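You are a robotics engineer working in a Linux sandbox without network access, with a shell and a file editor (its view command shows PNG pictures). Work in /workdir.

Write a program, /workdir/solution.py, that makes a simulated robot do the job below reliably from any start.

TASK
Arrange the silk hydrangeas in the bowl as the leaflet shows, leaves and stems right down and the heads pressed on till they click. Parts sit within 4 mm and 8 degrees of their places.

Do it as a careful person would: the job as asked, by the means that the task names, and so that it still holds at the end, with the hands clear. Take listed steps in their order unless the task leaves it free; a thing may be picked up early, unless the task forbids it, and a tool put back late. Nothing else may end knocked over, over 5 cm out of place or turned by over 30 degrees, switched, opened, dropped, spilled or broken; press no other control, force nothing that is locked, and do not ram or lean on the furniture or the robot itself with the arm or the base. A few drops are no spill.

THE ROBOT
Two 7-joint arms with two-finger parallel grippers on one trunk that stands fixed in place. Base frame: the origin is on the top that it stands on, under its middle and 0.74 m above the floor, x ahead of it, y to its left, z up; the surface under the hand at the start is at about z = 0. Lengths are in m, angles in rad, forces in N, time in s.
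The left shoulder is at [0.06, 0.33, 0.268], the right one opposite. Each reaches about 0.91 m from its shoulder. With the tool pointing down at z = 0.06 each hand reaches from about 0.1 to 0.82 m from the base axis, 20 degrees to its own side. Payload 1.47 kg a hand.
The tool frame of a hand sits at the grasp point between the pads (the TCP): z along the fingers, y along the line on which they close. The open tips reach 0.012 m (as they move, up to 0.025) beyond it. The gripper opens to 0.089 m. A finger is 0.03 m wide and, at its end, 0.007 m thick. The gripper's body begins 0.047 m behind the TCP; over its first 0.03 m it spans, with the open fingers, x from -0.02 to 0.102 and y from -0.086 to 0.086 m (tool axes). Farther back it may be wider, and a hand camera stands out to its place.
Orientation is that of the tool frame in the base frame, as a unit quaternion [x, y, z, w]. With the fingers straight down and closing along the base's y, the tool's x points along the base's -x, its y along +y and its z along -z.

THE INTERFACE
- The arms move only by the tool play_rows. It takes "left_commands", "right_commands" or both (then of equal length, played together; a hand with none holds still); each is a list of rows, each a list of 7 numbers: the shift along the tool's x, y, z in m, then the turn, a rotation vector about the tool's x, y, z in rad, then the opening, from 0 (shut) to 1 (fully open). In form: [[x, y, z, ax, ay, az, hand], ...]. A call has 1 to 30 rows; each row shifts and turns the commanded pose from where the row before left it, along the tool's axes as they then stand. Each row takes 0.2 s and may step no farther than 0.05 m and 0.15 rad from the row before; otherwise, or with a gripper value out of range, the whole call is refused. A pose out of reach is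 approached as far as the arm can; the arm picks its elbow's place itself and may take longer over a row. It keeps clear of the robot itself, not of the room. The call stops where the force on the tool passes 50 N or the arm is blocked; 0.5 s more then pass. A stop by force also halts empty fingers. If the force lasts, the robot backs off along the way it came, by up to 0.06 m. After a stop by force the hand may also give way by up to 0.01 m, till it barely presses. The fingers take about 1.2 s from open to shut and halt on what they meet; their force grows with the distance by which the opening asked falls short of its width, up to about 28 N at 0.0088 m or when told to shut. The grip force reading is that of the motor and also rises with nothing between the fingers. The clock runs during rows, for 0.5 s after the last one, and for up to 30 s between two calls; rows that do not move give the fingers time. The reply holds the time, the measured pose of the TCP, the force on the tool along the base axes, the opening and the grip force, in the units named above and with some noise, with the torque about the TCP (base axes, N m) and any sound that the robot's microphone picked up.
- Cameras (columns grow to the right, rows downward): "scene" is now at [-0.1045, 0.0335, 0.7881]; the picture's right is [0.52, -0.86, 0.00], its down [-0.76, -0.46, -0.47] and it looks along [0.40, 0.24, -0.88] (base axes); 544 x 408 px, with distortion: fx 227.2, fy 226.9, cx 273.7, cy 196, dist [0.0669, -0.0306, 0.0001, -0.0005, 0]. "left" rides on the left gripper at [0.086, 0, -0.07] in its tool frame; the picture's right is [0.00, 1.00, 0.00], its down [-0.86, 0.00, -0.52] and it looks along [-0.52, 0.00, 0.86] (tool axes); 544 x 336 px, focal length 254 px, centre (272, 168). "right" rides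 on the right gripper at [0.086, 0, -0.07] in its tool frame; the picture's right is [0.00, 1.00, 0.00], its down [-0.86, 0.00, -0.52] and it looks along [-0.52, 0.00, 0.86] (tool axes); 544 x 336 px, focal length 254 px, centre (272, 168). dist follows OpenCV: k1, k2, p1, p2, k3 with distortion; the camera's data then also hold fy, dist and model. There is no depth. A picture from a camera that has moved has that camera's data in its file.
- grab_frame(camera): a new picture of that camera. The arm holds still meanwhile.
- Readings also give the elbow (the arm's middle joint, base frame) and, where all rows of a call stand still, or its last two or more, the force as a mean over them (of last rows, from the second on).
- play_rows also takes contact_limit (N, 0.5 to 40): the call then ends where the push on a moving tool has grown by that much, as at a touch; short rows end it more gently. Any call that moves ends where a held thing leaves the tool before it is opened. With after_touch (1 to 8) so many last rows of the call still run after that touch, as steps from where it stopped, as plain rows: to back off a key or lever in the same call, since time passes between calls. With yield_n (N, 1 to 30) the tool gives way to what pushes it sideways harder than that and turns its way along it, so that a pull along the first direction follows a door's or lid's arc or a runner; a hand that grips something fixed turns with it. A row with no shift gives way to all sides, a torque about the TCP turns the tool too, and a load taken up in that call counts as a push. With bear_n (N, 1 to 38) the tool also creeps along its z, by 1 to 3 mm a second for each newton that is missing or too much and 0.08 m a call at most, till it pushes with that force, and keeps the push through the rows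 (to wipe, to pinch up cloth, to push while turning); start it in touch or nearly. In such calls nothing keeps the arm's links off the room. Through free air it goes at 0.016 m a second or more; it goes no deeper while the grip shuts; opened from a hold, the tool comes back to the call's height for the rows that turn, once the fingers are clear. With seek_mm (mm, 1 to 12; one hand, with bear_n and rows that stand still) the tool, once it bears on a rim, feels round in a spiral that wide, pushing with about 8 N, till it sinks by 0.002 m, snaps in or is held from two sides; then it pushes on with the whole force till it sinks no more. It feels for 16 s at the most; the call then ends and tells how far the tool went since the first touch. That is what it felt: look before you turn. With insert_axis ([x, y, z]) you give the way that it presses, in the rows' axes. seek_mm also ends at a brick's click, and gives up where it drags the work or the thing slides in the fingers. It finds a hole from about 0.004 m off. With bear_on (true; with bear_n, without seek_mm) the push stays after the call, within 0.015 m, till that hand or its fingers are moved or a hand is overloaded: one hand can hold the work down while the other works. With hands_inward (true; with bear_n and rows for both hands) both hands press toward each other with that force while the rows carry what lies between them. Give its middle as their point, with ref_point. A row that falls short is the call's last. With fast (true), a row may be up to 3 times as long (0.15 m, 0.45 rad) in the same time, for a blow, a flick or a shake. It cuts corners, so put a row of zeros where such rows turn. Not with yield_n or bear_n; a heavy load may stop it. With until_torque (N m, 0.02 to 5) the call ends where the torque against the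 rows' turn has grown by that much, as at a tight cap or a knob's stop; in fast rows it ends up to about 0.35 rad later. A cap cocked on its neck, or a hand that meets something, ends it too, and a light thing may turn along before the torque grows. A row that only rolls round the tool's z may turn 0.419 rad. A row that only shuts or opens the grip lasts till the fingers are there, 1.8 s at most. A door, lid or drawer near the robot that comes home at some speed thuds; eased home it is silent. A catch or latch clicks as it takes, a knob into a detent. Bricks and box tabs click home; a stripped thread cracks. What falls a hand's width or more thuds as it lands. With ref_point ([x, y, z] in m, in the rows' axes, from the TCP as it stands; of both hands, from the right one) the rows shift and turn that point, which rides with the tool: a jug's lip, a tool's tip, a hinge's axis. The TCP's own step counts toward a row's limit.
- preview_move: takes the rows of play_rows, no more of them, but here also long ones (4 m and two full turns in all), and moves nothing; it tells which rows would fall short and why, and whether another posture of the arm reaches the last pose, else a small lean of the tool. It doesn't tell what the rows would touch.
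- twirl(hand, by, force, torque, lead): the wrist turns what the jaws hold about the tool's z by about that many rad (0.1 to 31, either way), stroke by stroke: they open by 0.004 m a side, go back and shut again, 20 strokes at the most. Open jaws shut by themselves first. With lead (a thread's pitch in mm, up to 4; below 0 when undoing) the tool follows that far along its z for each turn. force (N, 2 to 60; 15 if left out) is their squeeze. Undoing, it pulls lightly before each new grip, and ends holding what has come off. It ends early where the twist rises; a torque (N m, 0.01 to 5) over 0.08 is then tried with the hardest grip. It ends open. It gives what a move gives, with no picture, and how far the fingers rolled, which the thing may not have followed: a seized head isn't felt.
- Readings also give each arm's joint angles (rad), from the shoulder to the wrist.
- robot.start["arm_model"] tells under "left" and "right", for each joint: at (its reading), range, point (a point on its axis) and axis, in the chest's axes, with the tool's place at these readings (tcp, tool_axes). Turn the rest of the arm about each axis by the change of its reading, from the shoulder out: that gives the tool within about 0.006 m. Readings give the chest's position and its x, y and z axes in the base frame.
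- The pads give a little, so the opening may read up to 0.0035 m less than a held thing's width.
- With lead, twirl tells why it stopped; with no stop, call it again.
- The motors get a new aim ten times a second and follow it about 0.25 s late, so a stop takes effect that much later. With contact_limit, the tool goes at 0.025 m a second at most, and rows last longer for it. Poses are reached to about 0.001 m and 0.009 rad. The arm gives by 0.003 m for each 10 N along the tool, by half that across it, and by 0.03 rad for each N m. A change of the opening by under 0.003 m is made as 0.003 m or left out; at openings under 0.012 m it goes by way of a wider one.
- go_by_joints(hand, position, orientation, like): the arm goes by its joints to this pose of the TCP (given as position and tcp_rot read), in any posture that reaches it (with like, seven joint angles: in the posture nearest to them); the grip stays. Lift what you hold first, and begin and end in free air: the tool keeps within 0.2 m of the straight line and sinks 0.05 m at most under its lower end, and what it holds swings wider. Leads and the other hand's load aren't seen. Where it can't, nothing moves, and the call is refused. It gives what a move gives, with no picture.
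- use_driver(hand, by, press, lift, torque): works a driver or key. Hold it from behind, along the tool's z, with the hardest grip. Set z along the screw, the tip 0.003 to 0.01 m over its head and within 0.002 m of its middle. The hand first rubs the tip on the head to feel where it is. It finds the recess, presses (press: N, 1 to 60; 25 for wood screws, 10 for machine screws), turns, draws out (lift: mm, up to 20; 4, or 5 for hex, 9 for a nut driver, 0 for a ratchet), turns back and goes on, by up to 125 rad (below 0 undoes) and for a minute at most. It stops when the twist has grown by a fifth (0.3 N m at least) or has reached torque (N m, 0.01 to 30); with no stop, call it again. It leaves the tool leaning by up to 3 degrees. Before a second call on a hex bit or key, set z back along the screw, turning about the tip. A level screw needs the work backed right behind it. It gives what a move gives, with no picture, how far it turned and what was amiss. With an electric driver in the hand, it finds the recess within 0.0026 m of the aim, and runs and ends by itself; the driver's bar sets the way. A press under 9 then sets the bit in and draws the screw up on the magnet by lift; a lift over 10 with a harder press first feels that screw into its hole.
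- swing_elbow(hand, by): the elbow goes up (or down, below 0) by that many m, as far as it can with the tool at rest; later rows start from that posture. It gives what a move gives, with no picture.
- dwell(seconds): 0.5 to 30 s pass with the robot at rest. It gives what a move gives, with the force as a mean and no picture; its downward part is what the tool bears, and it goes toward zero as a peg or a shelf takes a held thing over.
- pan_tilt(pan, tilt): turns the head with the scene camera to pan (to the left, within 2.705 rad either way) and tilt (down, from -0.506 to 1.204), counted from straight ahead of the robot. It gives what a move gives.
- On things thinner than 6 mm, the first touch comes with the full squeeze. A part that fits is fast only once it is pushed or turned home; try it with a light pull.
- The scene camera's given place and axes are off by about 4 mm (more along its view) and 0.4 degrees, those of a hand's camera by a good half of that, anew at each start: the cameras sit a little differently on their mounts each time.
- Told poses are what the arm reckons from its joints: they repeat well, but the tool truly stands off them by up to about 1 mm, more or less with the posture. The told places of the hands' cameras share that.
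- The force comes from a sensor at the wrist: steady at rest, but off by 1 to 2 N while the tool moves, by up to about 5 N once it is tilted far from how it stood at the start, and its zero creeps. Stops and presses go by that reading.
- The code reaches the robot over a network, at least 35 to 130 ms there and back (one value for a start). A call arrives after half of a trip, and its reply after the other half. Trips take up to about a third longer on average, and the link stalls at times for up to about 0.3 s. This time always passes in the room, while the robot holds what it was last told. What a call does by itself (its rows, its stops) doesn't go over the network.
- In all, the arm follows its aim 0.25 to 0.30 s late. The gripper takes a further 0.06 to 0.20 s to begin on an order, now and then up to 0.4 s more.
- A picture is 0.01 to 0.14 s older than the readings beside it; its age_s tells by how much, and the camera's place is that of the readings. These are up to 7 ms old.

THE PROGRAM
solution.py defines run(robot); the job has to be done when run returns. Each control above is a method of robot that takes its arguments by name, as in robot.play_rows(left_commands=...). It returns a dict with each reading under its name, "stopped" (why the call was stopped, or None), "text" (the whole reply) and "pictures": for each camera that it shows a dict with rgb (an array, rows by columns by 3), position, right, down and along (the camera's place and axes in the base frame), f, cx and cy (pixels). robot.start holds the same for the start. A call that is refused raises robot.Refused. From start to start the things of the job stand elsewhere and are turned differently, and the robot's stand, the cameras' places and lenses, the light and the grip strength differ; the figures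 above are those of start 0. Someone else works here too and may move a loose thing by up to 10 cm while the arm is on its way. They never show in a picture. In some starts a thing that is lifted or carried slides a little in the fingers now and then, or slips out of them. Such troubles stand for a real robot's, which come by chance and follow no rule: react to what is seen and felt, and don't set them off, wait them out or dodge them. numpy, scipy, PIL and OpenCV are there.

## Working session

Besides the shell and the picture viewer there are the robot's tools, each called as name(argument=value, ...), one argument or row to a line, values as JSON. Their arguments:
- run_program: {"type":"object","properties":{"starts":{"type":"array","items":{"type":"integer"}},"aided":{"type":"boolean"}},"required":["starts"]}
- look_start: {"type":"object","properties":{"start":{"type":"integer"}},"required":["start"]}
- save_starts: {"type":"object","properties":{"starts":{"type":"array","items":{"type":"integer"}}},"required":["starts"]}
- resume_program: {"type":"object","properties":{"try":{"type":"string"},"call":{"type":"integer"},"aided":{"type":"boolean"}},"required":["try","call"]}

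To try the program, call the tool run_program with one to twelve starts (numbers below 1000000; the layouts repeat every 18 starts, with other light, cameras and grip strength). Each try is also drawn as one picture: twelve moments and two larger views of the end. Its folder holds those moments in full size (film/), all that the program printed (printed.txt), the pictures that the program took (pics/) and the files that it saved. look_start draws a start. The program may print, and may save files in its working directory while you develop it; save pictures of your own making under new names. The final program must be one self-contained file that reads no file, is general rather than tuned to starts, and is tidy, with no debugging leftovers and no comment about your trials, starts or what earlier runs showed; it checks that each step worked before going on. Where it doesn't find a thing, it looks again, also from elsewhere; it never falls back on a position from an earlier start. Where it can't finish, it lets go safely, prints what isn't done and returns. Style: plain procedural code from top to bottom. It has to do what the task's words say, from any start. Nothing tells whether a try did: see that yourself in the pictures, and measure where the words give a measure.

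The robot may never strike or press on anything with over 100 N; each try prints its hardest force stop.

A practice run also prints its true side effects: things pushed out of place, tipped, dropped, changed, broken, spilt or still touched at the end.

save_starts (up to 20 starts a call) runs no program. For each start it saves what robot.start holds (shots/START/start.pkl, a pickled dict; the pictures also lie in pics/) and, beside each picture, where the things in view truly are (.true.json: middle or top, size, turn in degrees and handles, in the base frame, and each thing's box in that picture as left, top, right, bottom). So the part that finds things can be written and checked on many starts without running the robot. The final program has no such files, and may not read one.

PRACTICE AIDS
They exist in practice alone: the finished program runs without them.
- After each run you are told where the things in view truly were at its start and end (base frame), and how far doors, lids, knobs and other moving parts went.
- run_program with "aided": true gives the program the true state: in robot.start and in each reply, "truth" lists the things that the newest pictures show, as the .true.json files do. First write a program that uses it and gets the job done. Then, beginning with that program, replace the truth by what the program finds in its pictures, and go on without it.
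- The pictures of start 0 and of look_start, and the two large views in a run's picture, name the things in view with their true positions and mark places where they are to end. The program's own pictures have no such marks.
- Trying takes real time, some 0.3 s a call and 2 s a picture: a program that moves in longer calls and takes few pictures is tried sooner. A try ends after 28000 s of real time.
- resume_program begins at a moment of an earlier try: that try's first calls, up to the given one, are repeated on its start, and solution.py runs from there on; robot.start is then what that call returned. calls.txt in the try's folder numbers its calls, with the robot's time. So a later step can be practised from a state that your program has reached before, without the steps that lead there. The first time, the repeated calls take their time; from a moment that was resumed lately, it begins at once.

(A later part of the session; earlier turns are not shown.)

View /workdir/dev/v.png

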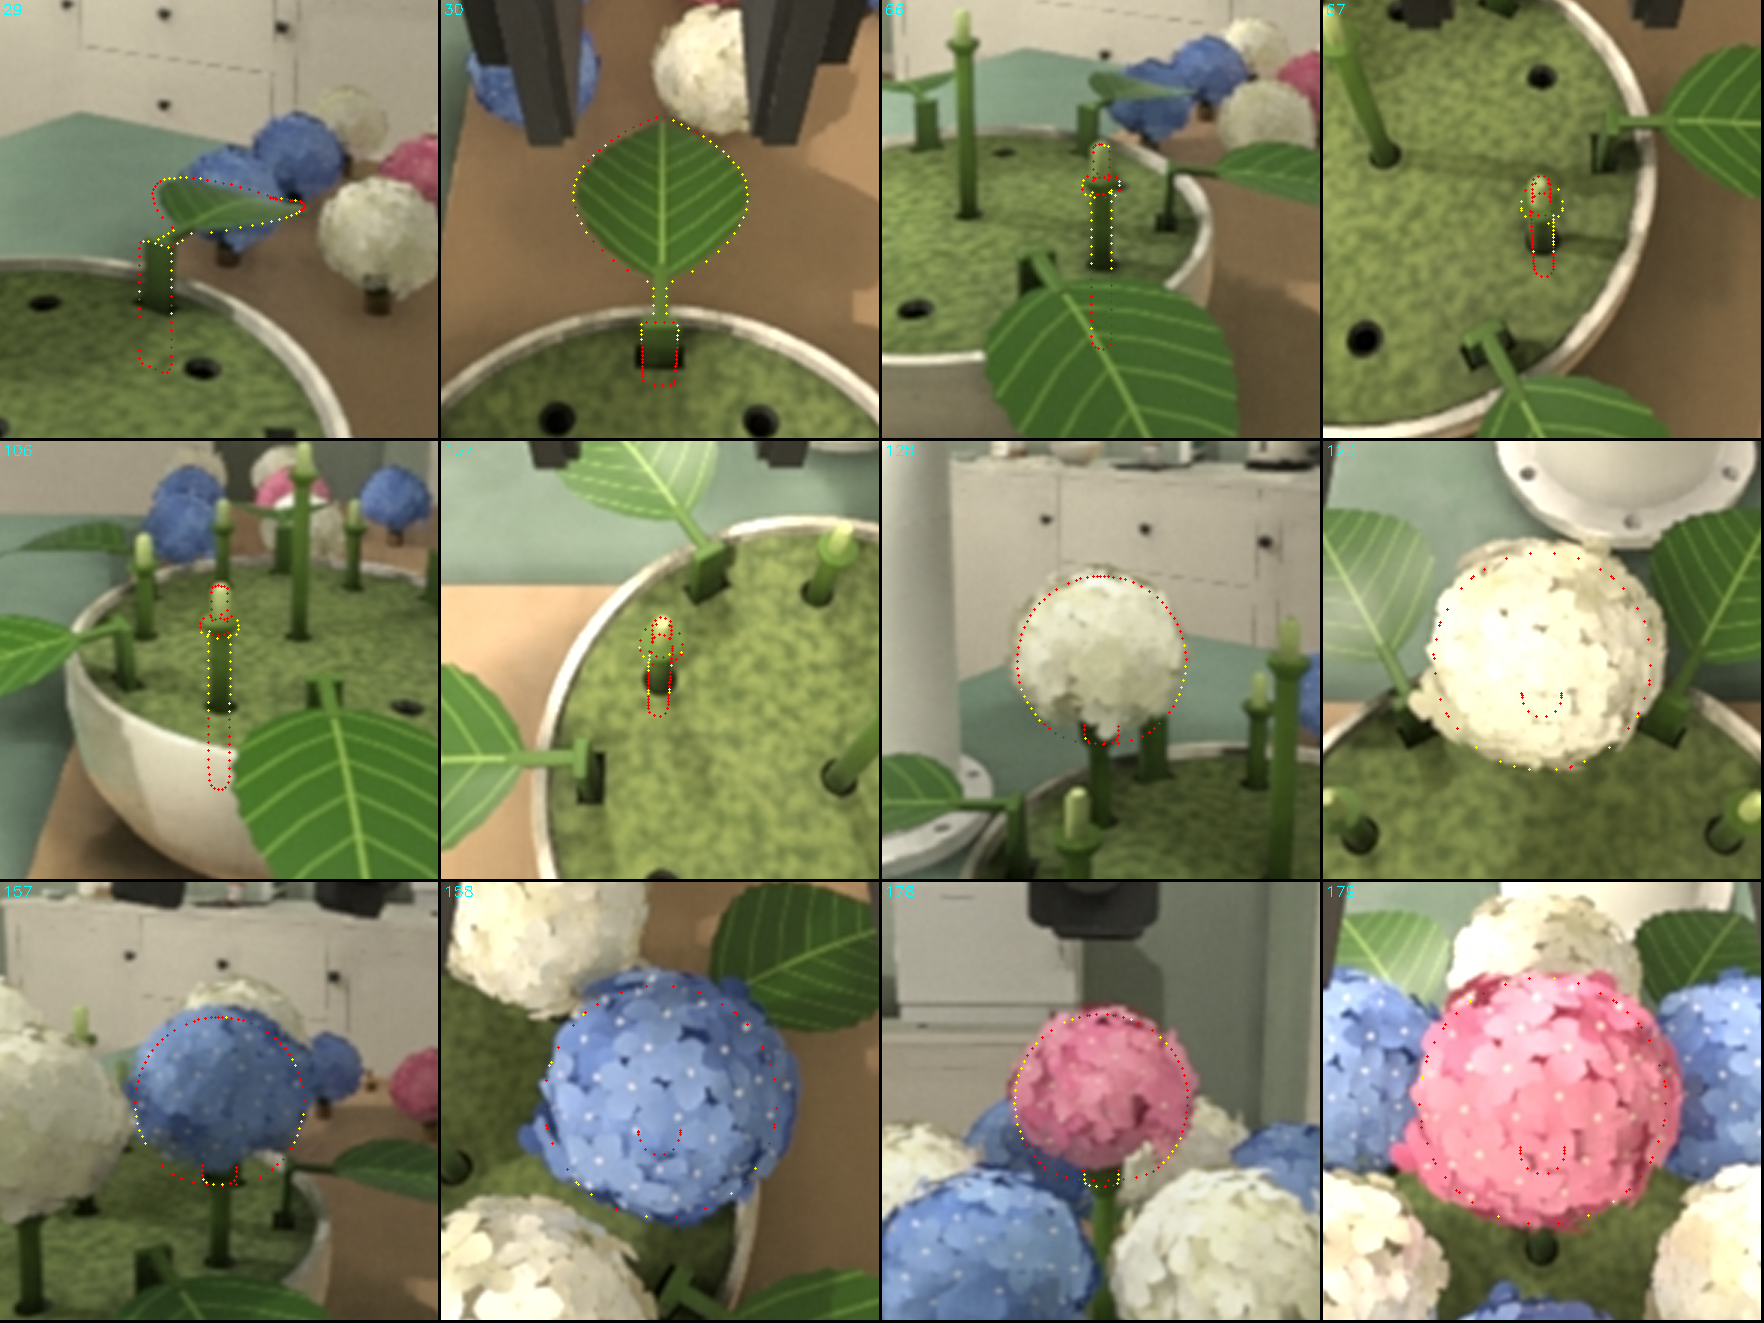

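```bash
cd /workdir; wc -l src/*; cat src/a_geometry.py src/b_shapes.py
```

```text
   79 src/a_geometry.py
  119 src/b_shapes.py
  192 src/c_vision.py
  120 src/d_search.py
  198 src/e_arms.py
   84 src/f_grasps.py
   95 src/g_table.py
  241 src/h_handling.py
   55 src/i_job.py
 1183 total
from contextlib import suppress
from itertools import product
from types import SimpleNamespace as Record

import cv2
import numpy as np
from scipy.optimize import least_squares
from scipy.spatial import cKDTree
from scipy.spatial.transform import Rotation

MM = 0.001
cv2.setNumThreads(1)


# ---------------------------------------------------------------- poses (4 x 4 matrices)

def frame(position=(0, 0, 0), rotation=np.eye(3)):
    pose = np.eye(4)
    pose[:3, :3], pose[:3, 3] = rotation, position
    return pose


def shift(x=0.0, y=0.0, z=0.0):
    return frame((x, y, z))


def turn(axis, degrees):
    return frame(rotation=Rotation.from_euler(axis, degrees, degrees=True).as_matrix())


def twist(step):
    return frame(step[:3], cv2.Rodrigues(np.array(step[3:], float))[0])


def untwist(pose):
    return np.r_[pose[:3, 3], Rotation.from_matrix(pose[:3, :3]).as_rotvec()]


def inverse(pose):
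    return frame(-pose[:3, :3].T @ pose[:3, 3], pose[:3, :3].T)


def apply(pose, points):
    return np.asarray(points) @ pose[:3, :3].T + pose[:3, 3]


def unit(vectors):
    return vectors / (np.linalg.norm(vectors, axis=-1, keepdims=True) + 1e-12)


def angle_between(a, b):
    return np.degrees(np.arccos(np.clip(unit(np.asarray(a, float)) @ unit(np.asarray(b, float)), -1, 1)))


def gap(a, b):
    """Distance (m) and angle (degrees) between two poses."""
    step = untwist(inverse(a) @ b)
    return np.linalg.norm(step[:3]), np.degrees(np.linalg.norm(step[3:]))


def between(a, b, share):
    return a @ twist(share * untwist(inverse(a) @ b))


def lean(pose, way=(0, 0, 1)):
    """Degrees between the pose's z axis and that way."""
    return angle_between(pose[:3, 2], way)


def heading(vector):
    return np.degrees(np.arctan2(vector[1], vector[0]))


def circle(count, radius=1.0):
    angles = np.arange(count) * 2 * np.pi / count
    return radius * np.c_[np.cos(angles), np.sin(angles)]


DOWN = turn('y', 180)


# ---------------------------------------------------------------- shapes
# A part's frame has its origin at the end that goes in first and z up along its stalk; a leaf's blade points along x.
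# The bowl's origin is the middle of the foam's top. A shape's pieces are (colour, edge samples) pairs, its core is
# a set of points inside it and its halo one of points just outside it.

def skin(rings):
    """Edge samples of a surface lofted through rings of points: each a point and the normals either side."""
    ahead = np.roll(rings, -1, axis=1)
    normals = unit(np.cross(ahead[1:] - rings[:-1], rings[1:] - ahead[:-1]))
    lengthwise = np.stack([(rings[1:] + rings[:-1]) / 2, normals, np.roll(normals, 1, axis=1)], 2)
    crosswise = np.stack([(rings + ahead)[1:-1] / 2, normals[1:], normals[:-1]], 2)
    return np.concatenate([lengthwise.reshape(-1, 3, 3), crosswise.reshape(-1, 3, 3)])


def lathe(profile, section):
    """Skin of a solid whose section is scaled along a profile of (scale, height in mm) pairs."""
    profile = np.array(profile, float)
    steps = [np.linspace(a, b, int(abs(b[1] - a[1]) / 3) + 1, endpoint=False) for a, b in zip(profile, profile[1:])]
    return skin(np.array([np.c_[scale * section, np.full(len(section), z)]
                          for scale, z in np.vstack(steps + [profile[-1]])]) * MM)


def rectangle(half_x, half_y):
    side = np.array([(1, -1), (1, -0.5), (1, 0), (1, 0.5), (1, 1), (0, 1)])
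    return np.vstack([side, -side]) * (half_x, half_y)


def moved(pose, edges):
    return np.concatenate([apply(pose, edges[:, :1]), edges[:, 1:] @ pose[:3, :3].T], 1)


def ring(count, radius, z):
    return np.c_[circle(count, radius), np.full(count, z)] * MM


def blade_points(along, across):
    """Points of the blade; along runs 0..1 from base to tip, across -1..1 from edge to edge."""
    half_width = 27.3 * np.sin(np.pi * along ** 0.78) ** 0.93
    height = 40.5 + 8 * along - 22.4 * along ** 2 + 0.12 * abs(across) * half_width
    return np.stack(np.broadcast_arrays(13.6 + 77.7 * along, across * half_width, height), -1) * MM


def leaf_shape():
    rings = blade_points(np.linspace(0, 0.999, 27)[:, None], np.array([-1.0, 0, 1, 0]))
    rings[:, :, 2] += np.array([0, -0.2, 0, 0.2]) * MM
    peg = lathe([(0, 0), (1, 0), (1, 41.5), (0, 41.5)], rectangle(1.6, 5.15))
    stalk = moved(shift(z=40.3 * MM) @ turn('y', 90), lathe([(1, 3), (1, 14)], rectangle(1.15, 1.8)))
    blade = blade_points(np.linspace(0.1, 0.9, 7)[:, None], np.array([-0.8, 0, 0.8])).reshape(-1, 3)
    core = np.array([(0, 0, z) for z in range(4, 44, 4)] + [(6, 0, 40), (12, 0, 40)]) * MM
    halo = np.array([(-8, 0, 36), (0, 0, 50), (6, 11, 41), (6, -11, 41), (46, 35, 43), (46, -35, 43), (100, 0, 22)]) * MM
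    return Record(name='leaf', kind='leaf', pieces=[('green', np.vstack([skin(rings), peg, stalk]))],
                  core=np.vstack([blade, core]), halo=halo, middle=np.array([40, 0, 36]) * MM)


def stem_shape(name, length):
    profile = [(0, 0), (2.5, 0), (3.4, 2), (3.4, length - 15), (6, length - 15), (6, length - 12),
               (2.6, length - 12), (2.6, length - 1), (0, length)]
    core = np.vstack([ring(1, 0, z) for z in range(length - 3, 2, -4)] + [ring(4, 4.5, length - 13.5)])
    halo = np.vstack([ring(1, 0, length + 6), ring(1, 0, length + 12), ring(1, 0, -8), ring(4, 10, length - 30)])
    return Record(name=name, kind='stem', pieces=[('green', lathe(profile, circle(10)))],
                  core=core, halo=halo, middle=np.array([0, 0, length - 25]) * MM, length=length * MM)


def head_shape(colour):
    latitudes = np.radians(np.arange(-50, 91, 10))
    ball = lathe([(0, 5)] + list(zip(26 * np.cos(latitudes), 25 + 26 * np.sin(latitudes))), circle(24))
    socket = lathe([(0, 0), (5.3, 0), (5.3, 1.5), (5.3, 3), (5.3, 4.5)], circle(12))
    core = np.vstack([ring(8, 22, 25), ring(6, 14, 41), ring(6, 14, 11), ring(1, 0, 25)])
    halo = np.vstack([ring(8, 33, 25), ring(6, 27, 46), ring(1, 0, 65)])
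    return Record(name=colour + ' head', kind='head', pieces=[(colour, ball), ('green', socket)],
                  core=core, halo=halo, middle=np.array([0, 0, 25]) * MM)


def hole_edges(place, section):
    return moved(place, lathe([(0, -0.05), (1, 0), (0, 0.05)], section)) * np.array([1, -1, -1])[:, None]


def finger_edges(opening):
    """The straight edges of both pads, in the tool's axes."""
    tip = tip_reach(opening) / MM
    pad = lathe([(0, tip - 26), (1, tip - 26), (1, tip), (0, tip)], rectangle(15, 3.5))
    x, z = pad[:, 0, 0] / MM, pad[:, 0, 2] / MM - tip
    pad = pad[(z > np.where(x < 14, -22, -12)) & (np.hypot(abs(x) - 15, z) > 3)]
    return np.vstack([moved(shift(y=side * (opening / 2 + 3.5 * MM)), pad) for side in (-1, 1)])


def tip_reach(opening):
    """How far the fingertips reach beyond the TCP."""
    return np.interp(opening / MM, (0, 11, 27, 53, 89), (24, 24.8, 24.9, 22, 12)) * MM


def hand_boxes(opening):
    """Boxes (low and high corner, tool axes) that cover a hand; the first eight are its fingers."""
    inner, tip = opening / 2 / MM, tip_reach(opening) / MM
    finger = np.array([[(-15, inner, tip - 37), (15, inner + 7, tip)],
                       [(-13, inner, tip - 42), (13, inner + 13, tip - 9)],
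                       [(-14, inner + 4, -47), (14, inner + 26, tip - 40)],
                       [(-8, inner + 13, -85), (8, min(inner + 51, 86), tip - 53)]])
    rest = [[(-28, -52, -150), (32, 52, -47)], [(-56, -17, -120), (40, 17, -80)], [(72, -15, -97), (110, 15, -63)],
            [(35, -6, -125), (80, 6, -85)], [(-45, -45, -270), (45, 45, -120)]]
    return np.concatenate([finger, np.sort(finger * (1, -1, 1), 1), rest]) * MM


def corners(box):
    return np.array(np.meshgrid(*box.T)).reshape(3, -1).T


LEAF = leaf_shape()
LONG_STEM, SHORT_STEM = stem_shape('long stem', 105), stem_shape('short stem', 69)
WHITE_HEAD, BLUE_HEAD, PINK_HEAD = head_shape('white'), head_shape('blue'), head_shape('pink')

FULL_OPENING = 88.8 * MM
FOAM_RADIUS, BOWL_RADIUS, BOWL_HEIGHT = 82 * MM, 88 * MM, 60 * MM
SLOTS = [turn('z', angle) @ shift(x=71.7 * MM) for angle in range(30, 360, 60)]
HOLES = [np.eye(4)] + [turn('z', angle) @ shift(x=60 * MM) for angle in range(0, 360, 60)]
HOLE_EDGES = np.vstack([hole_edges(place, rectangle(3.8, 7.3)) for place in SLOTS]
                       + [hole_edges(place, circle(10, 5)) for place in HOLES])
```

```bash
cd /workdir; cat src/c_vision.py src/d_search.py
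```

```text
# ---------------------------------------------------------------- vision
# A view is a hand camera's picture with the pose of its tool, the hands that may hide things in it, and its lens:
# what has been learnt of that camera (its mount, its arm's offset and its colour cast).

FOAM_CHROMA = np.array([-0.11, -0.52])
MOUNT = frame((0.0858, 0, -0.07)) @ turn('y', -31.12) @ turn('z', 90)


def camera(view):
    return view.lens.offset @ view.tool @ view.lens.mount


def project(view, points):
    local = apply(inverse(camera(view)), points)
    return view.f * local[..., :2] / np.maximum(local[..., 2:], 0.005) + view.centre


def colours_at(view, pixels):
    """The picture's colours at these pixel positions; nan outside it."""
    grid = pixels.astype(np.float32).reshape(-1, pixels.shape[-2], 2)
    colours = cv2.remap(view.rgb, grid, None, cv2.INTER_LINEAR).astype(np.float32)
    colours[(abs(grid - view.centre) > view.centre - 1.5).any(-1)] = np.nan
    return colours.reshape(pixels.shape[:-1] + (3,))


def chroma(view, colours):
    """Log ratios red/green and blue/green."""
    return np.log((colours[..., ::2] + 4) / (colours[..., 1:2] + 4)) - view.lens.cast.astype(np.float32)


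def likeness(view, colour, colours):
    """How much these colours are the named one: about 1 on the part and 0 beside it."""
    red, blue = np.moveaxis(chroma(view, colours), -1, 0)
    if colour == 'green':
        return np.clip(-1.5 * red - 0.85 * blue, -0.1, 1.3)
    if colour == 'dark':
        return np.clip(1.5 - colours[..., 1] / 70, 0, 1)
    if colour == 'blue':
        return np.clip((blue - red) / 0.55, 0, 1)
    if colour == 'pink':
        return np.clip((red + 0.7 * blue) / 0.65, 0, 1)
    return np.clip(1.5 - np.hypot(red - 0.02, 0.6 * (blue + 0.1)) / 0.1, 0, 1) * np.clip(colours[..., 1] / 50 - 1, 0, 1)


def colour_map(view, colour):
    return likeness(view, colour, cv2.GaussianBlur(view.rgb.astype(np.float32), (0, 0), 0.6))


def hidden(view, points):
    """Which of these points lie behind a hand."""
    behind = np.zeros(len(points), bool)
    for pose, boxes in view.hands:
        eye, ends = apply(inverse(pose), camera(view)[:3, 3]), apply(inverse(pose), points)
        crossings = (boxes - eye) / (ends - eye + 1e-9)[:, None, None]
        enter, leave = crossings.min(2).max(-1), crossings.max(2).min(-1)
        behind |= ((enter < leave) & (enter > 0) & (enter < 1)).any(1)
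    return behind


def find_edges(view, colour, edges, pose, reach):
    """Match an outline to steps of that colour up to reach pixels away.

    Returns the outline's points in view, their outward directions and places in the picture, and which had a match."""
    eye = apply(inverse(pose), camera(view)[:3, 3])
    facing = np.einsum('nkj,nj->nk', edges[:, 1:], edges[:, 0] - eye)
    outline = np.flatnonzero(facing[:, 0] * facing[:, 1] < 0)
    if colour != 'dark':
        outline = outline[~hidden(view, apply(pose, edges[outline, 0]))]
    points, normals = edges[outline, 0], np.einsum('nk,nkj->nj', abs(facing[outline, ::-1]), edges[outline, 1:])
    outward = unit((normals @ pose[:3, :3].T @ camera(view)[:3, :3])[:, :2])
    pixels = project(view, apply(pose, points))
    if not len(points):
        return points, outward, pixels, np.zeros(0, bool)
    offsets = np.arange(-2 * reach - 6, 2 * reach + 7) / 2
    lines = pixels[:, None] + offsets[:, None] * outward[:, None]
    along = outward[:, None, ::-1] * (0.7, -0.7)
    colours = (colours_at(view, lines + along) + colours_at(view, lines - along)) / 2
    windows = np.lib.stride_tricks.sliding_window_view(likeness(view, colour, colours), 13, axis=1)
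    inside, outside = windows[..., 2:5].mean(-1), windows[..., 8:11].mean(-1)
    strength = np.nan_to_num((inside - outside) * (inside > 0.35))
    rows, best = np.arange(len(points)), np.argmax(strength * (1 - 0.4 * abs(offsets[6:-6]) / reach), 1)
    colours = np.nan_to_num(colours[rows[:, None], best[:, None] + np.arange(1, 12)])
    inner, outer = colours[:, :2].mean(1), colours[:, -2:].mean(1)
    contrast = inner - outer
    share = np.einsum('nkc,nc->nk', colours[:, 2:-2] - outer[:, None], contrast) / ((contrast ** 2).sum(1)[:, None] + 1)
    offset = offsets[best + 6] + (np.clip(share, 0, 1).sum(1) - 3.5) / 2
    found = (strength[rows, best] > 0.18) & (np.linalg.norm(contrast, axis=1) > 10)
    seen = np.isfinite(windows[:, 2 * reach, 6])
    return points[seen], outward[seen], (pixels + offset[:, None] * outward)[seen], found[seen]


def misses(view, pose, points, outward, pixels):
    return ((project(view, apply(pose, points)) - pixels) * outward).sum(1)


def fit(pieces, pose, views, slack, about=None, reaches=(6, 4, 2, 2)):
    """Refine a pose until the pieces' outline lies on the edges in the views.

    slack is how far the pose may plausibly be off (mm, degrees), in its own axes or in those of the frame about.
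    Returns the pose and its support: the share of the outline that has an edge under it."""
    prior = pose if about is None else about
    inside, pose, support = inverse(prior) @ pose, prior, 0.0
    pieces = [(colour, moved(inside, edges)) for colour, edges in pieces]
    firmness = np.diag(1 / np.r_[np.multiply(slack[:3], MM), np.radians(slack[3:])] ** 2)
    for reach in reaches:
        slopes, errors, outline = [], [], 0
        for view, (colour, edges) in product(views, pieces):
            points, outward, pixels, found = find_edges(view, colour, edges, pose, reach)
            outline += len(points)
            points, outward, pixels = points[found], outward[found], pixels[found]
            to_camera = inverse(camera(view)) @ pose
            local = apply(to_camera, points)
            pull = np.c_[outward, -(outward * local[:, :2]).sum(1) / local[:, 2]] * view.f / local[:, 2:]
            pull = pull @ to_camera[:3, :3]
            blur = np.ones(len(points)) if colour in ('green', 'dark') else np.maximum(1, 1.3 * MM * view.f / local[:, 2])
            slopes.append(np.c_[pull, np.cross(points, pull)] / blur[:, None])
            errors.append(misses(view, pose, points, outward, pixels) / blur)
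        slopes, errors, step = np.vstack(slopes), np.concatenate(errors), np.zeros(6)
        for _ in range(5):
            weights = 0.5 / (1 + ((errors + slopes @ step) / (0.35 * reach)) ** 2) ** 2
            step = -np.linalg.solve(slopes.T * weights @ slopes + firmness,
                                    slopes.T @ (weights * errors) + firmness @ untwist(inverse(prior) @ pose))
        pose = pose @ twist(step)
        support = np.sum(abs(errors + slopes @ step) < 1.2) / (outline + 8)
    return pose @ inside, support


def level_slice(view, image, corner, step, size):
    """The image laid on a level plane, as a grid indexed [x, y] that starts at corner."""
    local = inverse(camera(view))
    lens = np.array([[view.f, 0, view.centre[0]], [0, view.f, view.centre[1]], [0, 0, 1]])
    warp = lens @ np.c_[local[:3, 1] * step, local[:3, 0] * step, apply(local, corner)]
    return cv2.warpPerspective(image, warp, size[::-1], flags=cv2.INTER_LINEAR | cv2.WARP_INVERSE_MAP, borderValue=np.nan)


def find_foam(views):
    """The most foam-like green disc on the table, and how well it matches."""
    step, corner = 4 * MM, np.array([0.0, -0.6, 0.0])
    disc = (np.hypot(*np.mgrid[-26:27, -26:27]) * step < FOAM_RADIUS).astype(np.float32)
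    maps = [colour_map(view, 'green') for view in views]
    grain = (np.indices((200, 360)).sum(0) % 2 * 0.1).astype(np.float32)  # keeps blank areas from matching
    best = (0.0, None)
    for corner[2] in np.arange(0.04, 0.13, 0.004):
        slices = np.array([level_slice(view, image, corner, step, (200, 360)) for view, image in zip(views, maps)])
        mean = np.nansum(slices, 0) / np.maximum(np.isfinite(slices).sum(0), 1).astype(np.float32)
        _, match, _, (column, row) = cv2.minMaxLoc(cv2.matchTemplate(mean + grain, disc, cv2.TM_CCOEFF_NORMED))
        if match > best[0]:
            best = (match, frame(corner + np.array([row + 26, column + 26, 0]) * step))
    return best[1], best[0]


def balance_colours(view, bowl):
    """Take the camera's colour cast from the foam."""
    pixels = project(view, apply(bowl, np.vstack([ring(60, radius, 0) for radius in (20, 30, 40)])))
    view.lens.cast = view.lens.cast + np.nanmedian(chroma(view, colours_at(view, pixels)), 0) - FOAM_CHROMA


def turn_to_holes(views, bowl):
    """Turn the bowl's pose, by 30 degrees at most, until its holes lie on the dark spots."""
    holes = np.vstack([apply(place, ring(4, 1.5, 0)) for place in SLOTS + HOLES[1:]])
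    poses = [bowl @ turn('z', angle) for angle in range(-30, 30)]
    points = np.array([apply(pose, holes) for pose in poses])
    return poses[np.argmin(np.nansum([colours_at(view, project(view, points))[..., 1] for view in views], (0, 2)))]


def calibrate(views, bowl):
    """Fit the bowl's pose and the cameras' mounts together, to the holes and to each hand's own open fingers.

    The arm of the last view is taken as true. Returns the bowl's pose and the support of the fit."""
    lenses = list({id(view.lens): view.lens for view in views}.values())
    usual = np.tile([2 * MM] * 3 + [0.004] * 3 + [0.6 * MM] * 3, len(lenses))
    usual[-3:] /= 100
    sightings = list(product(views, [('green', HOLE_EDGES), ('dark', finger_edges(FULL_OPENING))]))

    def unpack(x):
        for lens, error in zip(lenses, x[4:].reshape(-1, 9)):
            lens.mount, lens.offset = MOUNT @ twist(error[:6]), frame(error[6:])
        bowl = frame(x[:3]) @ turn('z', np.degrees(x[3]))
        return [bowl if colour == 'green' else view.lens.offset @ view.tool for view, (colour, _) in sightings]

    def residuals(x):
        errors = np.concatenate([misses(view, pose, *match) for (view, _), pose, match in zip(sightings, unpack(x), matches)])
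        return np.r_[errors / (1 + (3 * errors / reach) ** 2) ** 0.35 * 0.5, x[4:] / usual]

    x = np.r_[bowl[:3, 3], np.radians(heading(bowl[:3, 0])), np.zeros(len(usual))]
    for reach in (10, 6, 3, 2):
        found = [find_edges(view, *piece, pose, reach) for (view, piece), pose in zip(sightings, unpack(x))]
        matches = [[column[match[3]] for column in match[:3]] for match in found]
        x = least_squares(residuals, x, x_scale=MM, max_nfev=12).x
    return unpack(x)[0], np.sum(abs(residuals(x)) < 0.4) / (1 + sum(len(match[0]) for match in found))


SURVEY_RADIUS = 0.22
SAFE_HEIGHT = 0.2  # nothing within reach of the work stands higher


def surface(part):
    return apply(part.pose, np.vstack([part.shape.core] + [edges[::2, 0] for _, edges in part.shape.pieces]))


def silhouette(view, points):
    """A mask of the picture that covers these points."""
    mask = np.zeros(view.rgb.shape[:2], np.uint8)
    if apply(inverse(camera(view)), points)[:, 2].min() > 0.005:
        hull = cv2.convexHull(project(view, points).round().astype(np.int32))
        cv2.polylines(cv2.fillConvexPoly(mask, hull, 1), [hull], True, 1, 4)
    return mask > 0


def masked_map(view, colour, bowl):
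    """Where the picture has that colour, leaving out the bowl; nan where a hand is in the way."""
    shares = colour_map(view, colour)
    if colour == 'green':
        shares[silhouette(view, apply(bowl, ring(24, FOAM_RADIUS / MM, 0)))] -= 0.5
    shares = np.clip((shares - 0.3) / 0.3, 0, 1)
    for pose, boxes in view.hands:
        for box in boxes:
            shares[silhouette(view, apply(pose, corners(box)))] = np.nan
    return shares


def explain(views, maps, part):
    """Take the pixels of a known part out of the maps; anything may lie behind it."""
    for view, shares in zip(views, maps):
        shares[silhouette(view, surface(part)) & (shares > 0.2)] = np.nan


def carve(views, maps, centre):
    """A grid of voxels round centre, each with the share of the views whose maps are set there."""
    corner, step, size = np.r_[np.subtract(centre[:2], SURVEY_RADIUS), 0.0], 2.5 * MM, (176, 176)
    layers = []
    for z in np.arange(0, SAFE_HEIGHT, step):
        slices = np.array([level_slice(view, shares, corner + (0, 0, z), step, size) for view, shares in zip(views, maps)])
        layers.append((np.nansum(slices, 0) / np.maximum(np.isfinite(slices).sum(0), 2.5)).astype(np.float32))
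    return Record(share=np.stack(layers, -1), corner=corner, step=step)


def filled(volume, points):
    cells = np.rint((points - volume.corner) / volume.step).astype(np.int32)
    inside = np.clip(cells, 0, np.array(volume.share.shape) - 1)
    return volume.share[inside[..., 0], inside[..., 1], inside[..., 2]] * (cells == inside).all(-1)


def empty_round(volume, part):
    cells = np.argwhere(volume.share > 0.3)
    taken = cKDTree(surface(part)).query(volume.corner + cells * volume.step, distance_upper_bound=7 * MM)[0] < 1
    volume.share[tuple(cells[taken].T)] = 0


def best_poses(volume, shape, random):
    """Poses that put the shape's core in filled voxels and its halo in empty ones: many guesses, the best polished."""
    seeds = volume.corner + np.argwhere(volume.share > 0.6) * volume.step
    if not len(seeds):
        return []
    points = np.vstack([shape.core, shape.halo]) - shape.middle
    weights = np.r_[np.full(len(shape.core), 1 / len(shape.core)), np.full(len(shape.halo), -0.5 / len(shape.halo))]
    freedom = 0 if shape.kind == 'head' else 1

    def score(rotations, places):
        on_its_pin = (rotations[..., 2, 2] < -0.7) & (shape.kind == 'stem')
        return filled(volume, points @ rotations.swapaxes(-1, -2) + places[..., None, :]) @ weights - on_its_pin

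    upright = Rotation.from_rotvec(random.normal(0, 0.1, (4000, 3))) * Rotation.from_euler('z', random.uniform(0, 7, (4000, 1)))
    turns = np.vstack([upright.as_rotvec(), Rotation.from_quat(random.normal(size=(6000, 4))).as_rotvec()])
    rotations, places = Rotation.from_rotvec(freedom * turns).as_matrix(), random.choice(seeds, len(turns))
    scores = score(rotations, places)
    for count, spread in zip((250, 200, 150, 100, 80, 60, 50, 40), np.geomspace(1, 0.15, 8)):
        keep = np.argsort(-scores)[:count]
        nudges = random.normal(0, spread, (count, 24, 6)) * (np.arange(24) > 0)[:, None]
        turns = Rotation.from_rotvec(0.2 * freedom * nudges[..., 3:].reshape(-1, 3)).as_matrix()
        rotations, places = turns.reshape(count, 24, 3, 3) @ rotations[keep, None], places[keep, None] + 5 * MM * nudges[..., :3]
        scores = score(rotations, places)
        best = (np.arange(count), np.argmax(scores, 1))
        rotations, places, scores = rotations[best], places[best], scores[best]
    poses, ends = [], np.array([(0, 0, 0), shape.middle])
    for index in np.argsort(-scores):
        pose = frame(places[index], rotations[index]) @ frame(-shape.middle)
        if scores[index] > 0.4 and all(abs(apply(pose, ends) - apply(other, ends)).max() > 8 * MM for other in poses):
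            poses.append(pose)
    return poses[:4]


def refit(shape, pose, views, distance, angle):
    """Fit a part that lies free; a head's turn doesn't show from above and is kept."""
    angle = 0.1 if shape.kind == 'head' else angle
    return fit(shape.pieces, pose, views, [distance] * 3 + [angle] * 3, pose @ frame(shape.middle))


def find_parts(views, shape, count, known, bowl, centre):
    """Up to count parts of this shape that the views agree on, besides the known ones."""
    maps = [masked_map(view, shape.pieces[0][0], bowl) for view in views]
    for part in known:
        explain(views, maps, part)
    random, found, rejected, volume = np.random.default_rng(0), [], [], carve(views, maps, centre)
    while len(found) < count and len(rejected) < 5:
        poses = best_poses(volume, shape, random)
        if not poses:
            break
        pose, support = max((refit(shape, pose, views, 10, 15) for pose in poses), key=lambda result: result[1])
        part = Record(shape=shape, pose=pose, views=views, support=support)
        if support > 0.45 and filled(volume, apply(pose, shape.core)).mean() > 0.4:
            found.append(part)
            explain(views, maps, part)
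            volume = carve(views, maps, centre)
            for ghost in rejected:
                empty_round(volume, ghost)
        else:
            rejected.append(Record(shape=shape, pose=poses[0]))
            empty_round(volume, rejected[-1])
    return found
```

```bash
cd /workdir; cat src/e_arms.py src/f_grasps.py
```

```text
# ---------------------------------------------------------------- arms

OTHER = {'left': 'right', 'right': 'left'}
SIDE = {'left': 1, 'right': -1}

rig = Record()  # the robot, its last reply, and for each hand its commanded pose, opening, lens and load


class Trouble(Exception):
    """A step did not work out, and may be tried again."""


class Blocked(Trouble):
    """A hand could not get to where it was sent."""


class GiveUp(Exception):
    """The job cannot be finished."""


def connect(robot):
    rig.robot, rig.reply, rig.model = robot, robot.start, robot.start['arm_model']
    rig.aim = {hand: tool(hand) for hand in OTHER}
    rig.opening = {hand: FULL_OPENING for hand in OTHER}
    rig.lens = {hand: Record(mount=MOUNT, offset=np.eye(4), cast=np.zeros(2)) for hand in OTHER}
    rig.load = {hand: None for hand in OTHER}


def tool(hand):
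    return frame(rig.reply[hand + '_position'], Rotation.from_quat(rig.reply[hand + '_tcp_rot']).as_matrix())


def width(hand):
    return rig.reply[hand + '_opening']


def arm_pose(hand, angles):
    """The tool's pose at these joint angles, and its Jacobian."""
    model, pose, axes, points = rig.model[hand], frame(rig.reply['chest position']), [], []
    for axis, point, angle in zip(np.array(model['axis']), np.array(model['point']), angles - model['at']):
        axes.append(pose[:3, :3] @ axis)
        points.append(apply(pose, point))
        rotation = cv2.Rodrigues(axis * angle)[0]
        pose = pose @ frame(point - rotation @ point, rotation)
    pose = pose @ frame(model['tcp'], np.transpose(model['tool_axes']))
    return pose, np.c_[np.cross(axes, pose[:3, 3] - points), axes].T


def solve_arm(hand, target):
    """Easy joint angles that put the tool at target, or None."""
    low, high = np.transpose(rig.model[hand]['range']) + [[0.02], [-0.02]]
    angles = np.array([0, -0.4, -0.3 * SIDE[hand], 2.4, 0, 1.1, 0])
    for _ in range(25):
        pose, jacobian = arm_pose(hand, angles)
        error = np.r_[target[:3, 3] - pose[:3, 3], untwist(target @ inverse(pose))[3:]]
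        for _ in range(2):
            step = -angles * (0, 0, 0.3, 0, 0.1, 0, 0)
            step += jacobian.T @ np.linalg.solve(jacobian @ jacobian.T + 1e-4 * np.eye(6), error - jacobian @ step)
            jacobian = jacobian * ~((angles >= high) & (step > 0) | (angles <= low) & (step < 0))
        angles = angles + step / max(1, 2 * abs(step).max())
        angles = np.r_[np.clip(angles[:6], low[:6], high[:6]), (angles[6] + np.pi) % (2 * np.pi) - np.pi]
    fits = np.linalg.norm(error[:3]) < 3 * MM and np.linalg.norm(error[3:]) < 0.02
    return angles if fits and abs(angles[6]) < high[6] - 0.1 and angles[3] > 0.5 else None


def near(a, b, distance, angle):
    return all(np.less(gap(a, b), (distance, angle)))


def take_reply(reply):
    """Keep a move's reply, and notice if a part has slipped out of the fingers."""
    rig.reply = reply
    for hand, part in rig.load.items():
        told = f'({hand} hand): the held thing left' in reply['text']
        if part and (told or width(hand) < part.grasp.width - 5 * MM):
            rig.aim = {each: tool(each) for each in OTHER}
            lose(hand)


def lose(hand):
    part, rig.load[hand] = rig.load[hand], None
    table.lost_at.append(tool(hand)[:3, 3])
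    raise Trouble(f'the {part.shape.name} slipped out of the {hand} hand')


def play(hand, poses, step=0.048, **limits):
    """Move the tool through these poses along straight lines. Returns whether it got to the last one."""
    path = [rig.aim[hand]]
    for pose in poses:
        start, count = path[-1], int(np.ceil(max(np.divide(gap(path[-1], pose), (step, 8.3))) - 0.02))
        path += [between(start, pose, (index + 1) / count) for index in range(count)]
    rows = [untwist(inverse(a) @ b).tolist() + [rig.opening[hand] / FULL_OPENING] for a, b in zip(path, path[1:])]
    for first in range(0, len(rows), 30):
        take_reply(rig.robot.play_rows(**{hand + '_commands': rows[first:first + 30]}, **limits))
        aim = path[min(first + 30, len(rows))]
        if rig.reply['stopped'] or not near(aim, tool(hand), 3 * MM, 2):
            rig.aim[hand] = tool(hand)
            return False
        rig.aim[hand] = between(aim, tool(hand), 0.4)
    return True


def set_opening(hand, opening):
    """Open or shut the fingers where the hand is, and wait for them."""
    rig.opening[hand] = opening
    rig.reply = rig.robot.play_rows(**{hand + '_commands': [[0, 0, 0, 0, 0, 0, opening / FULL_OPENING]]})


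def open_wide(hand):
    if width(hand) < FULL_OPENING - 3 * MM:
        set_opening(hand, FULL_OPENING)


def headroom(hand, pose):
    """How far the hand and its load are, at this pose, above everything on the table."""
    points = np.vstack([corners(box) for box in hand_boxes(rig.opening[hand])])
    if rig.load[hand]:
        points = np.vstack([points, apply(inverse(rig.load[hand].hold), rig.load[hand].shape.core)])
    return apply(pose, points)[:, 2].min() - SAFE_HEIGHT


def raised(hand, pose):
    return shift(z=max(0, -headroom(hand, pose))) @ pose


def make_way(hand, target, room):
    """Move this hand out sideways if the other one needs the room to work at target."""
    lack = room - SIDE[hand] * (tool(hand)[1, 3] - target[1, 3])
    if lack > 0.02:
        above = raised(hand, rig.aim[hand])
        aside = shift(y=SIDE[hand] * lack) @ above
        if solve_arm(hand, aside) is None or not play(hand, [above, aside]):
            travel(hand, shift(0.35, aside[1, 3], 0.3) @ turn('z', 180) @ DOWN, room=0)


def swing(hand, target, goal):
    """Go by the joints to target, where they stand at goal, high enough to clear everything on the way."""
    angles = np.array(rig.reply[hand + '_joint angles'])
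    start = raised(hand, rig.aim[hand])
    if start[2, 3] - rig.aim[hand][2, 3] > 5 * MM:
        play(hand, [start])
        angles = np.array(rig.reply[hand + '_joint angles'])
    dip = -min(headroom(hand, arm_pose(hand, way)[0]) for way in np.linspace(angles, goal, 9))
    if dip > 0.012:
        play(hand, [shift(z=dip) @ start])
        target = shift(z=dip) @ target
    try:
        take_reply(rig.robot.go_by_joints(hand=hand, position=target[:3, 3].tolist(), like=goal.tolist(),
                                          orientation=Rotation.from_matrix(target[:3, :3]).as_quat().tolist()))
    except rig.robot.Refused:
        return False
    arrived = not rig.reply['stopped'] and near(target, tool(hand), 3 * MM, 2)
    rig.aim[hand] = between(target, tool(hand), 0.4 if arrived else 1)
    return arrived


def travel(hand, target, room=0.22):
    """Go to target over the top of everything, after the other hand has made so much room, or more if need be."""
    above = raised(hand, target)
    goal = solve_arm(hand, above)
    if goal is None:
        raise Blocked(f'the {hand} hand cannot reach that far')
    for attempt in range(4):
        if room:
            make_way(OTHER[hand], target, room + 0.06 * attempt)
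        if attempt == 3:
            play(hand, [raised(hand, rig.aim[hand]), frame((0.38, SIDE[hand] * 0.33, 0.35), rig.aim[hand][:3, :3])])
        start = raised(hand, rig.aim[hand])
        roll = abs(goal[6] - rig.reply[hand + '_joint angles'][6])
        if near(tool(hand), target, 3 * MM, 2):
            return
        if attempt % 2 == 0 and roll < 2 and near(start, above, 1, 20):
            play(hand, [start, above, target])
        elif swing(hand, above, goal):
            play(hand, [target])
        if rig.reply['stopped']:
            raise Trouble(f'the {hand} hand was stopped on its way')
        if near(tool(hand), target, 4 * MM, 2):
            return
    raise Blocked(f'the {hand} hand cannot get there')


def viewpoint(point, distance, bearing, pitch):
    """The tool's pose from which its camera looks at point along that bearing, pitched down by so many degrees."""
    return frame(point) @ turn('z', bearing) @ turn('y', pitch + 90) @ turn('z', 90) @ shift(z=-distance) @ inverse(MOUNT)


def view_of(picture, hand):
    axes = np.array([picture['right'], picture['down'], picture['along']]).T
    hands = [(rig.lens[each].offset @ tool(each), hand_boxes(width(each))[:8 if each == hand else None]) for each in OTHER]
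    return Record(rgb=picture['rgb'], f=picture['f'], centre=np.array([picture['cx'], picture['cy']]), hands=hands,
                  lens=rig.lens[hand], tool=frame(tool(hand)[:3, 3], axes @ MOUNT[:3, :3].T))


def look(hand):
    return view_of(rig.robot.grab_frame(camera=hand)['pictures'][hand], hand)


# ---------------------------------------------------------------- ways to hold a part

EDGEWISE = frame(rotation=[[0, 0, -1], [-1, 0, 0], [0, 1, 0]])  # comes from +x and closes along z
SIDEWAYS = turn('y', -90)  # comes from +x and closes along y


def grasp(place, beyond, width, opening, final=False, cost=0):
    """A pinch at place (part frame, tool axes) with the fingertips going beyond it; lengths in mm.

    hold is the tool's pose in the part's frame; a final grasp is one with which the part can be put in."""
    pinch = shift(z=tip_reach(width * MM) - beyond * MM)
    return Record(hold=place @ inverse(pinch), pinch=pinch, width=width * MM, opening=opening * MM, final=final, cost=cost)


def leaf_grasps():
    grasps = [grasp(shift(-4 * MM, 0, 34 * MM) @ turn('y', pivot) @ DOWN, 6, 11, 27, True, abs(pivot) / 20)
              for pivot in (0, -10, 10, -20)]
    for along, bearings in ((0.42, (90, -90, 65, -65)), (0.62, (70, -70, 40, -40)), (0.7, (0,))):
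        middle = frame(blade_points(along, 0.4) * (1, 0, 1)) @ turn('y', 33 * along - 6)
        grasps += [grasp(middle @ turn('z', bearing) @ shift(x=12 * MM * along / 0.42 if bearing else 0) @ EDGEWISE @ turn('z', roll),
                         8 + 20 * (along - 0.42), 2, 24, cost=along - 0.42)
                   for bearing in bearings for roll in (0, 180)]
    return grasps + [grasp(shift(z=8 * MM) @ turn('z', roll), 7, 4 if roll % 180 else 11, 26, cost=0.5) for roll in range(0, 360, 90)]


def stem_grasps(length):
    grasps = [grasp(shift(z=length - 13.5 * MM) @ turn('z', spin) @ DOWN, 15.5, 12, 27, True) for spin in range(0, 360, 30)]
    grasps += [grasp(shift(z=z) @ turn('z', spin) @ SIDEWAYS @ turn('z', roll), 2.5, width, 26, cost=spin % 180 / 200)
               for z, width in ((13 * MM, 7), (length - 12 * MM, 12)) for spin in range(0, 360, 45) for roll in (0, 180)]
    return grasps + [grasp(shift(z=10 * MM) @ turn('z', roll), 10, 7, 26) for roll in range(0, 360, 90)]


def head_grasps():
    centre = shift(z=25 * MM)
    grasps = [grasp(centre @ turn('z', spin) @ DOWN, 5, 52, 66, True) for spin in range(0, 360, 15)]
    return grasps + [grasp(centre @ turn('z', spin) @ turn('y', tilt) @ DOWN @ turn('z', roll), 5, 52, 70)
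                     for spin in range(0, 360, 45) for tilt in (90, 135) for roll in range(0, 360, 90)]


GRASPS = {LEAF.name: leaf_grasps()}
GRASPS.update({stem.name: stem_grasps(stem.length) for stem in (LONG_STEM, SHORT_STEM)})
GRASPS.update({head.name: head_grasps() for head in (WHITE_HEAD, BLUE_HEAD, PINK_HEAD)})


def clearance(pose, opening, points):
    """The least distance from a hand to these points; below zero if one lies inside it."""
    boxes, local = hand_boxes(opening), apply(inverse(pose), points)
    local = local[np.hypot(local[:, 0], local[:, 1]) < 0.14, None]
    outside = np.maximum(boxes[:, 0] - local, local - boxes[:, 1])
    return np.min(np.linalg.norm(np.maximum(outside, 0), axis=-1) + np.minimum(outside.max(-1), 0), initial=0.05)


def hand_points(pose, opening):
    shares = np.indices((3, 3, 4)).reshape(3, -1).T / (2, 2, 3)
    return apply(pose, np.vstack([low + shares * (high - low) for low, high in hand_boxes(opening)]))


def hands_apart(a, a_opening, b, b_opening):
    return min(clearance(a, a_opening, hand_points(b, b_opening)), clearance(b, b_opening, hand_points(a, a_opening)))


def leaves_room(shape, grasp):
    """Whether the other hand can take a final grasp beside this one."""
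    return any(hands_apart(grasp.hold, grasp.opening, other.hold, other.opening) > 8 * MM
               for other in GRASPS[shape.name] if other.final)


def meeting_place(holds):
    """A pose for a part, in the air, at which both hands can reach their holds on it; None if there is none."""
    left, right = holds['left'][:3, 2], holds['right'][:3, 2]
    across = unit(right - left)
    up = unit(np.cross(across, np.cross(across, left + right + 0.01 * holds['left'][:3, 0])))
    level = frame(rotation=[np.cross(across, up), across, up]) @ frame(-(holds['left'][:3, 3] + holds['right'][:3, 3]) / 2)
    for swing in (0, 30, -30, 60, -60, 90, -90, 135, -135, 180):
        for yaw in (0, 25, -25):
            pose = shift(0.38, 0, 0.2) @ turn('z', yaw) @ turn('y', swing) @ level
            for hand in OTHER:
                pose = raised(hand, pose @ holds[hand]) @ inverse(holds[hand])
            if all(lean(pose @ hold) > 75 and solve_arm(hand, pose @ hold) is not None
                   and solve_arm(hand, pose @ hold @ shift(z=-0.08)) is not None for hand, hold in holds.items()):
                return pose
    return None
```

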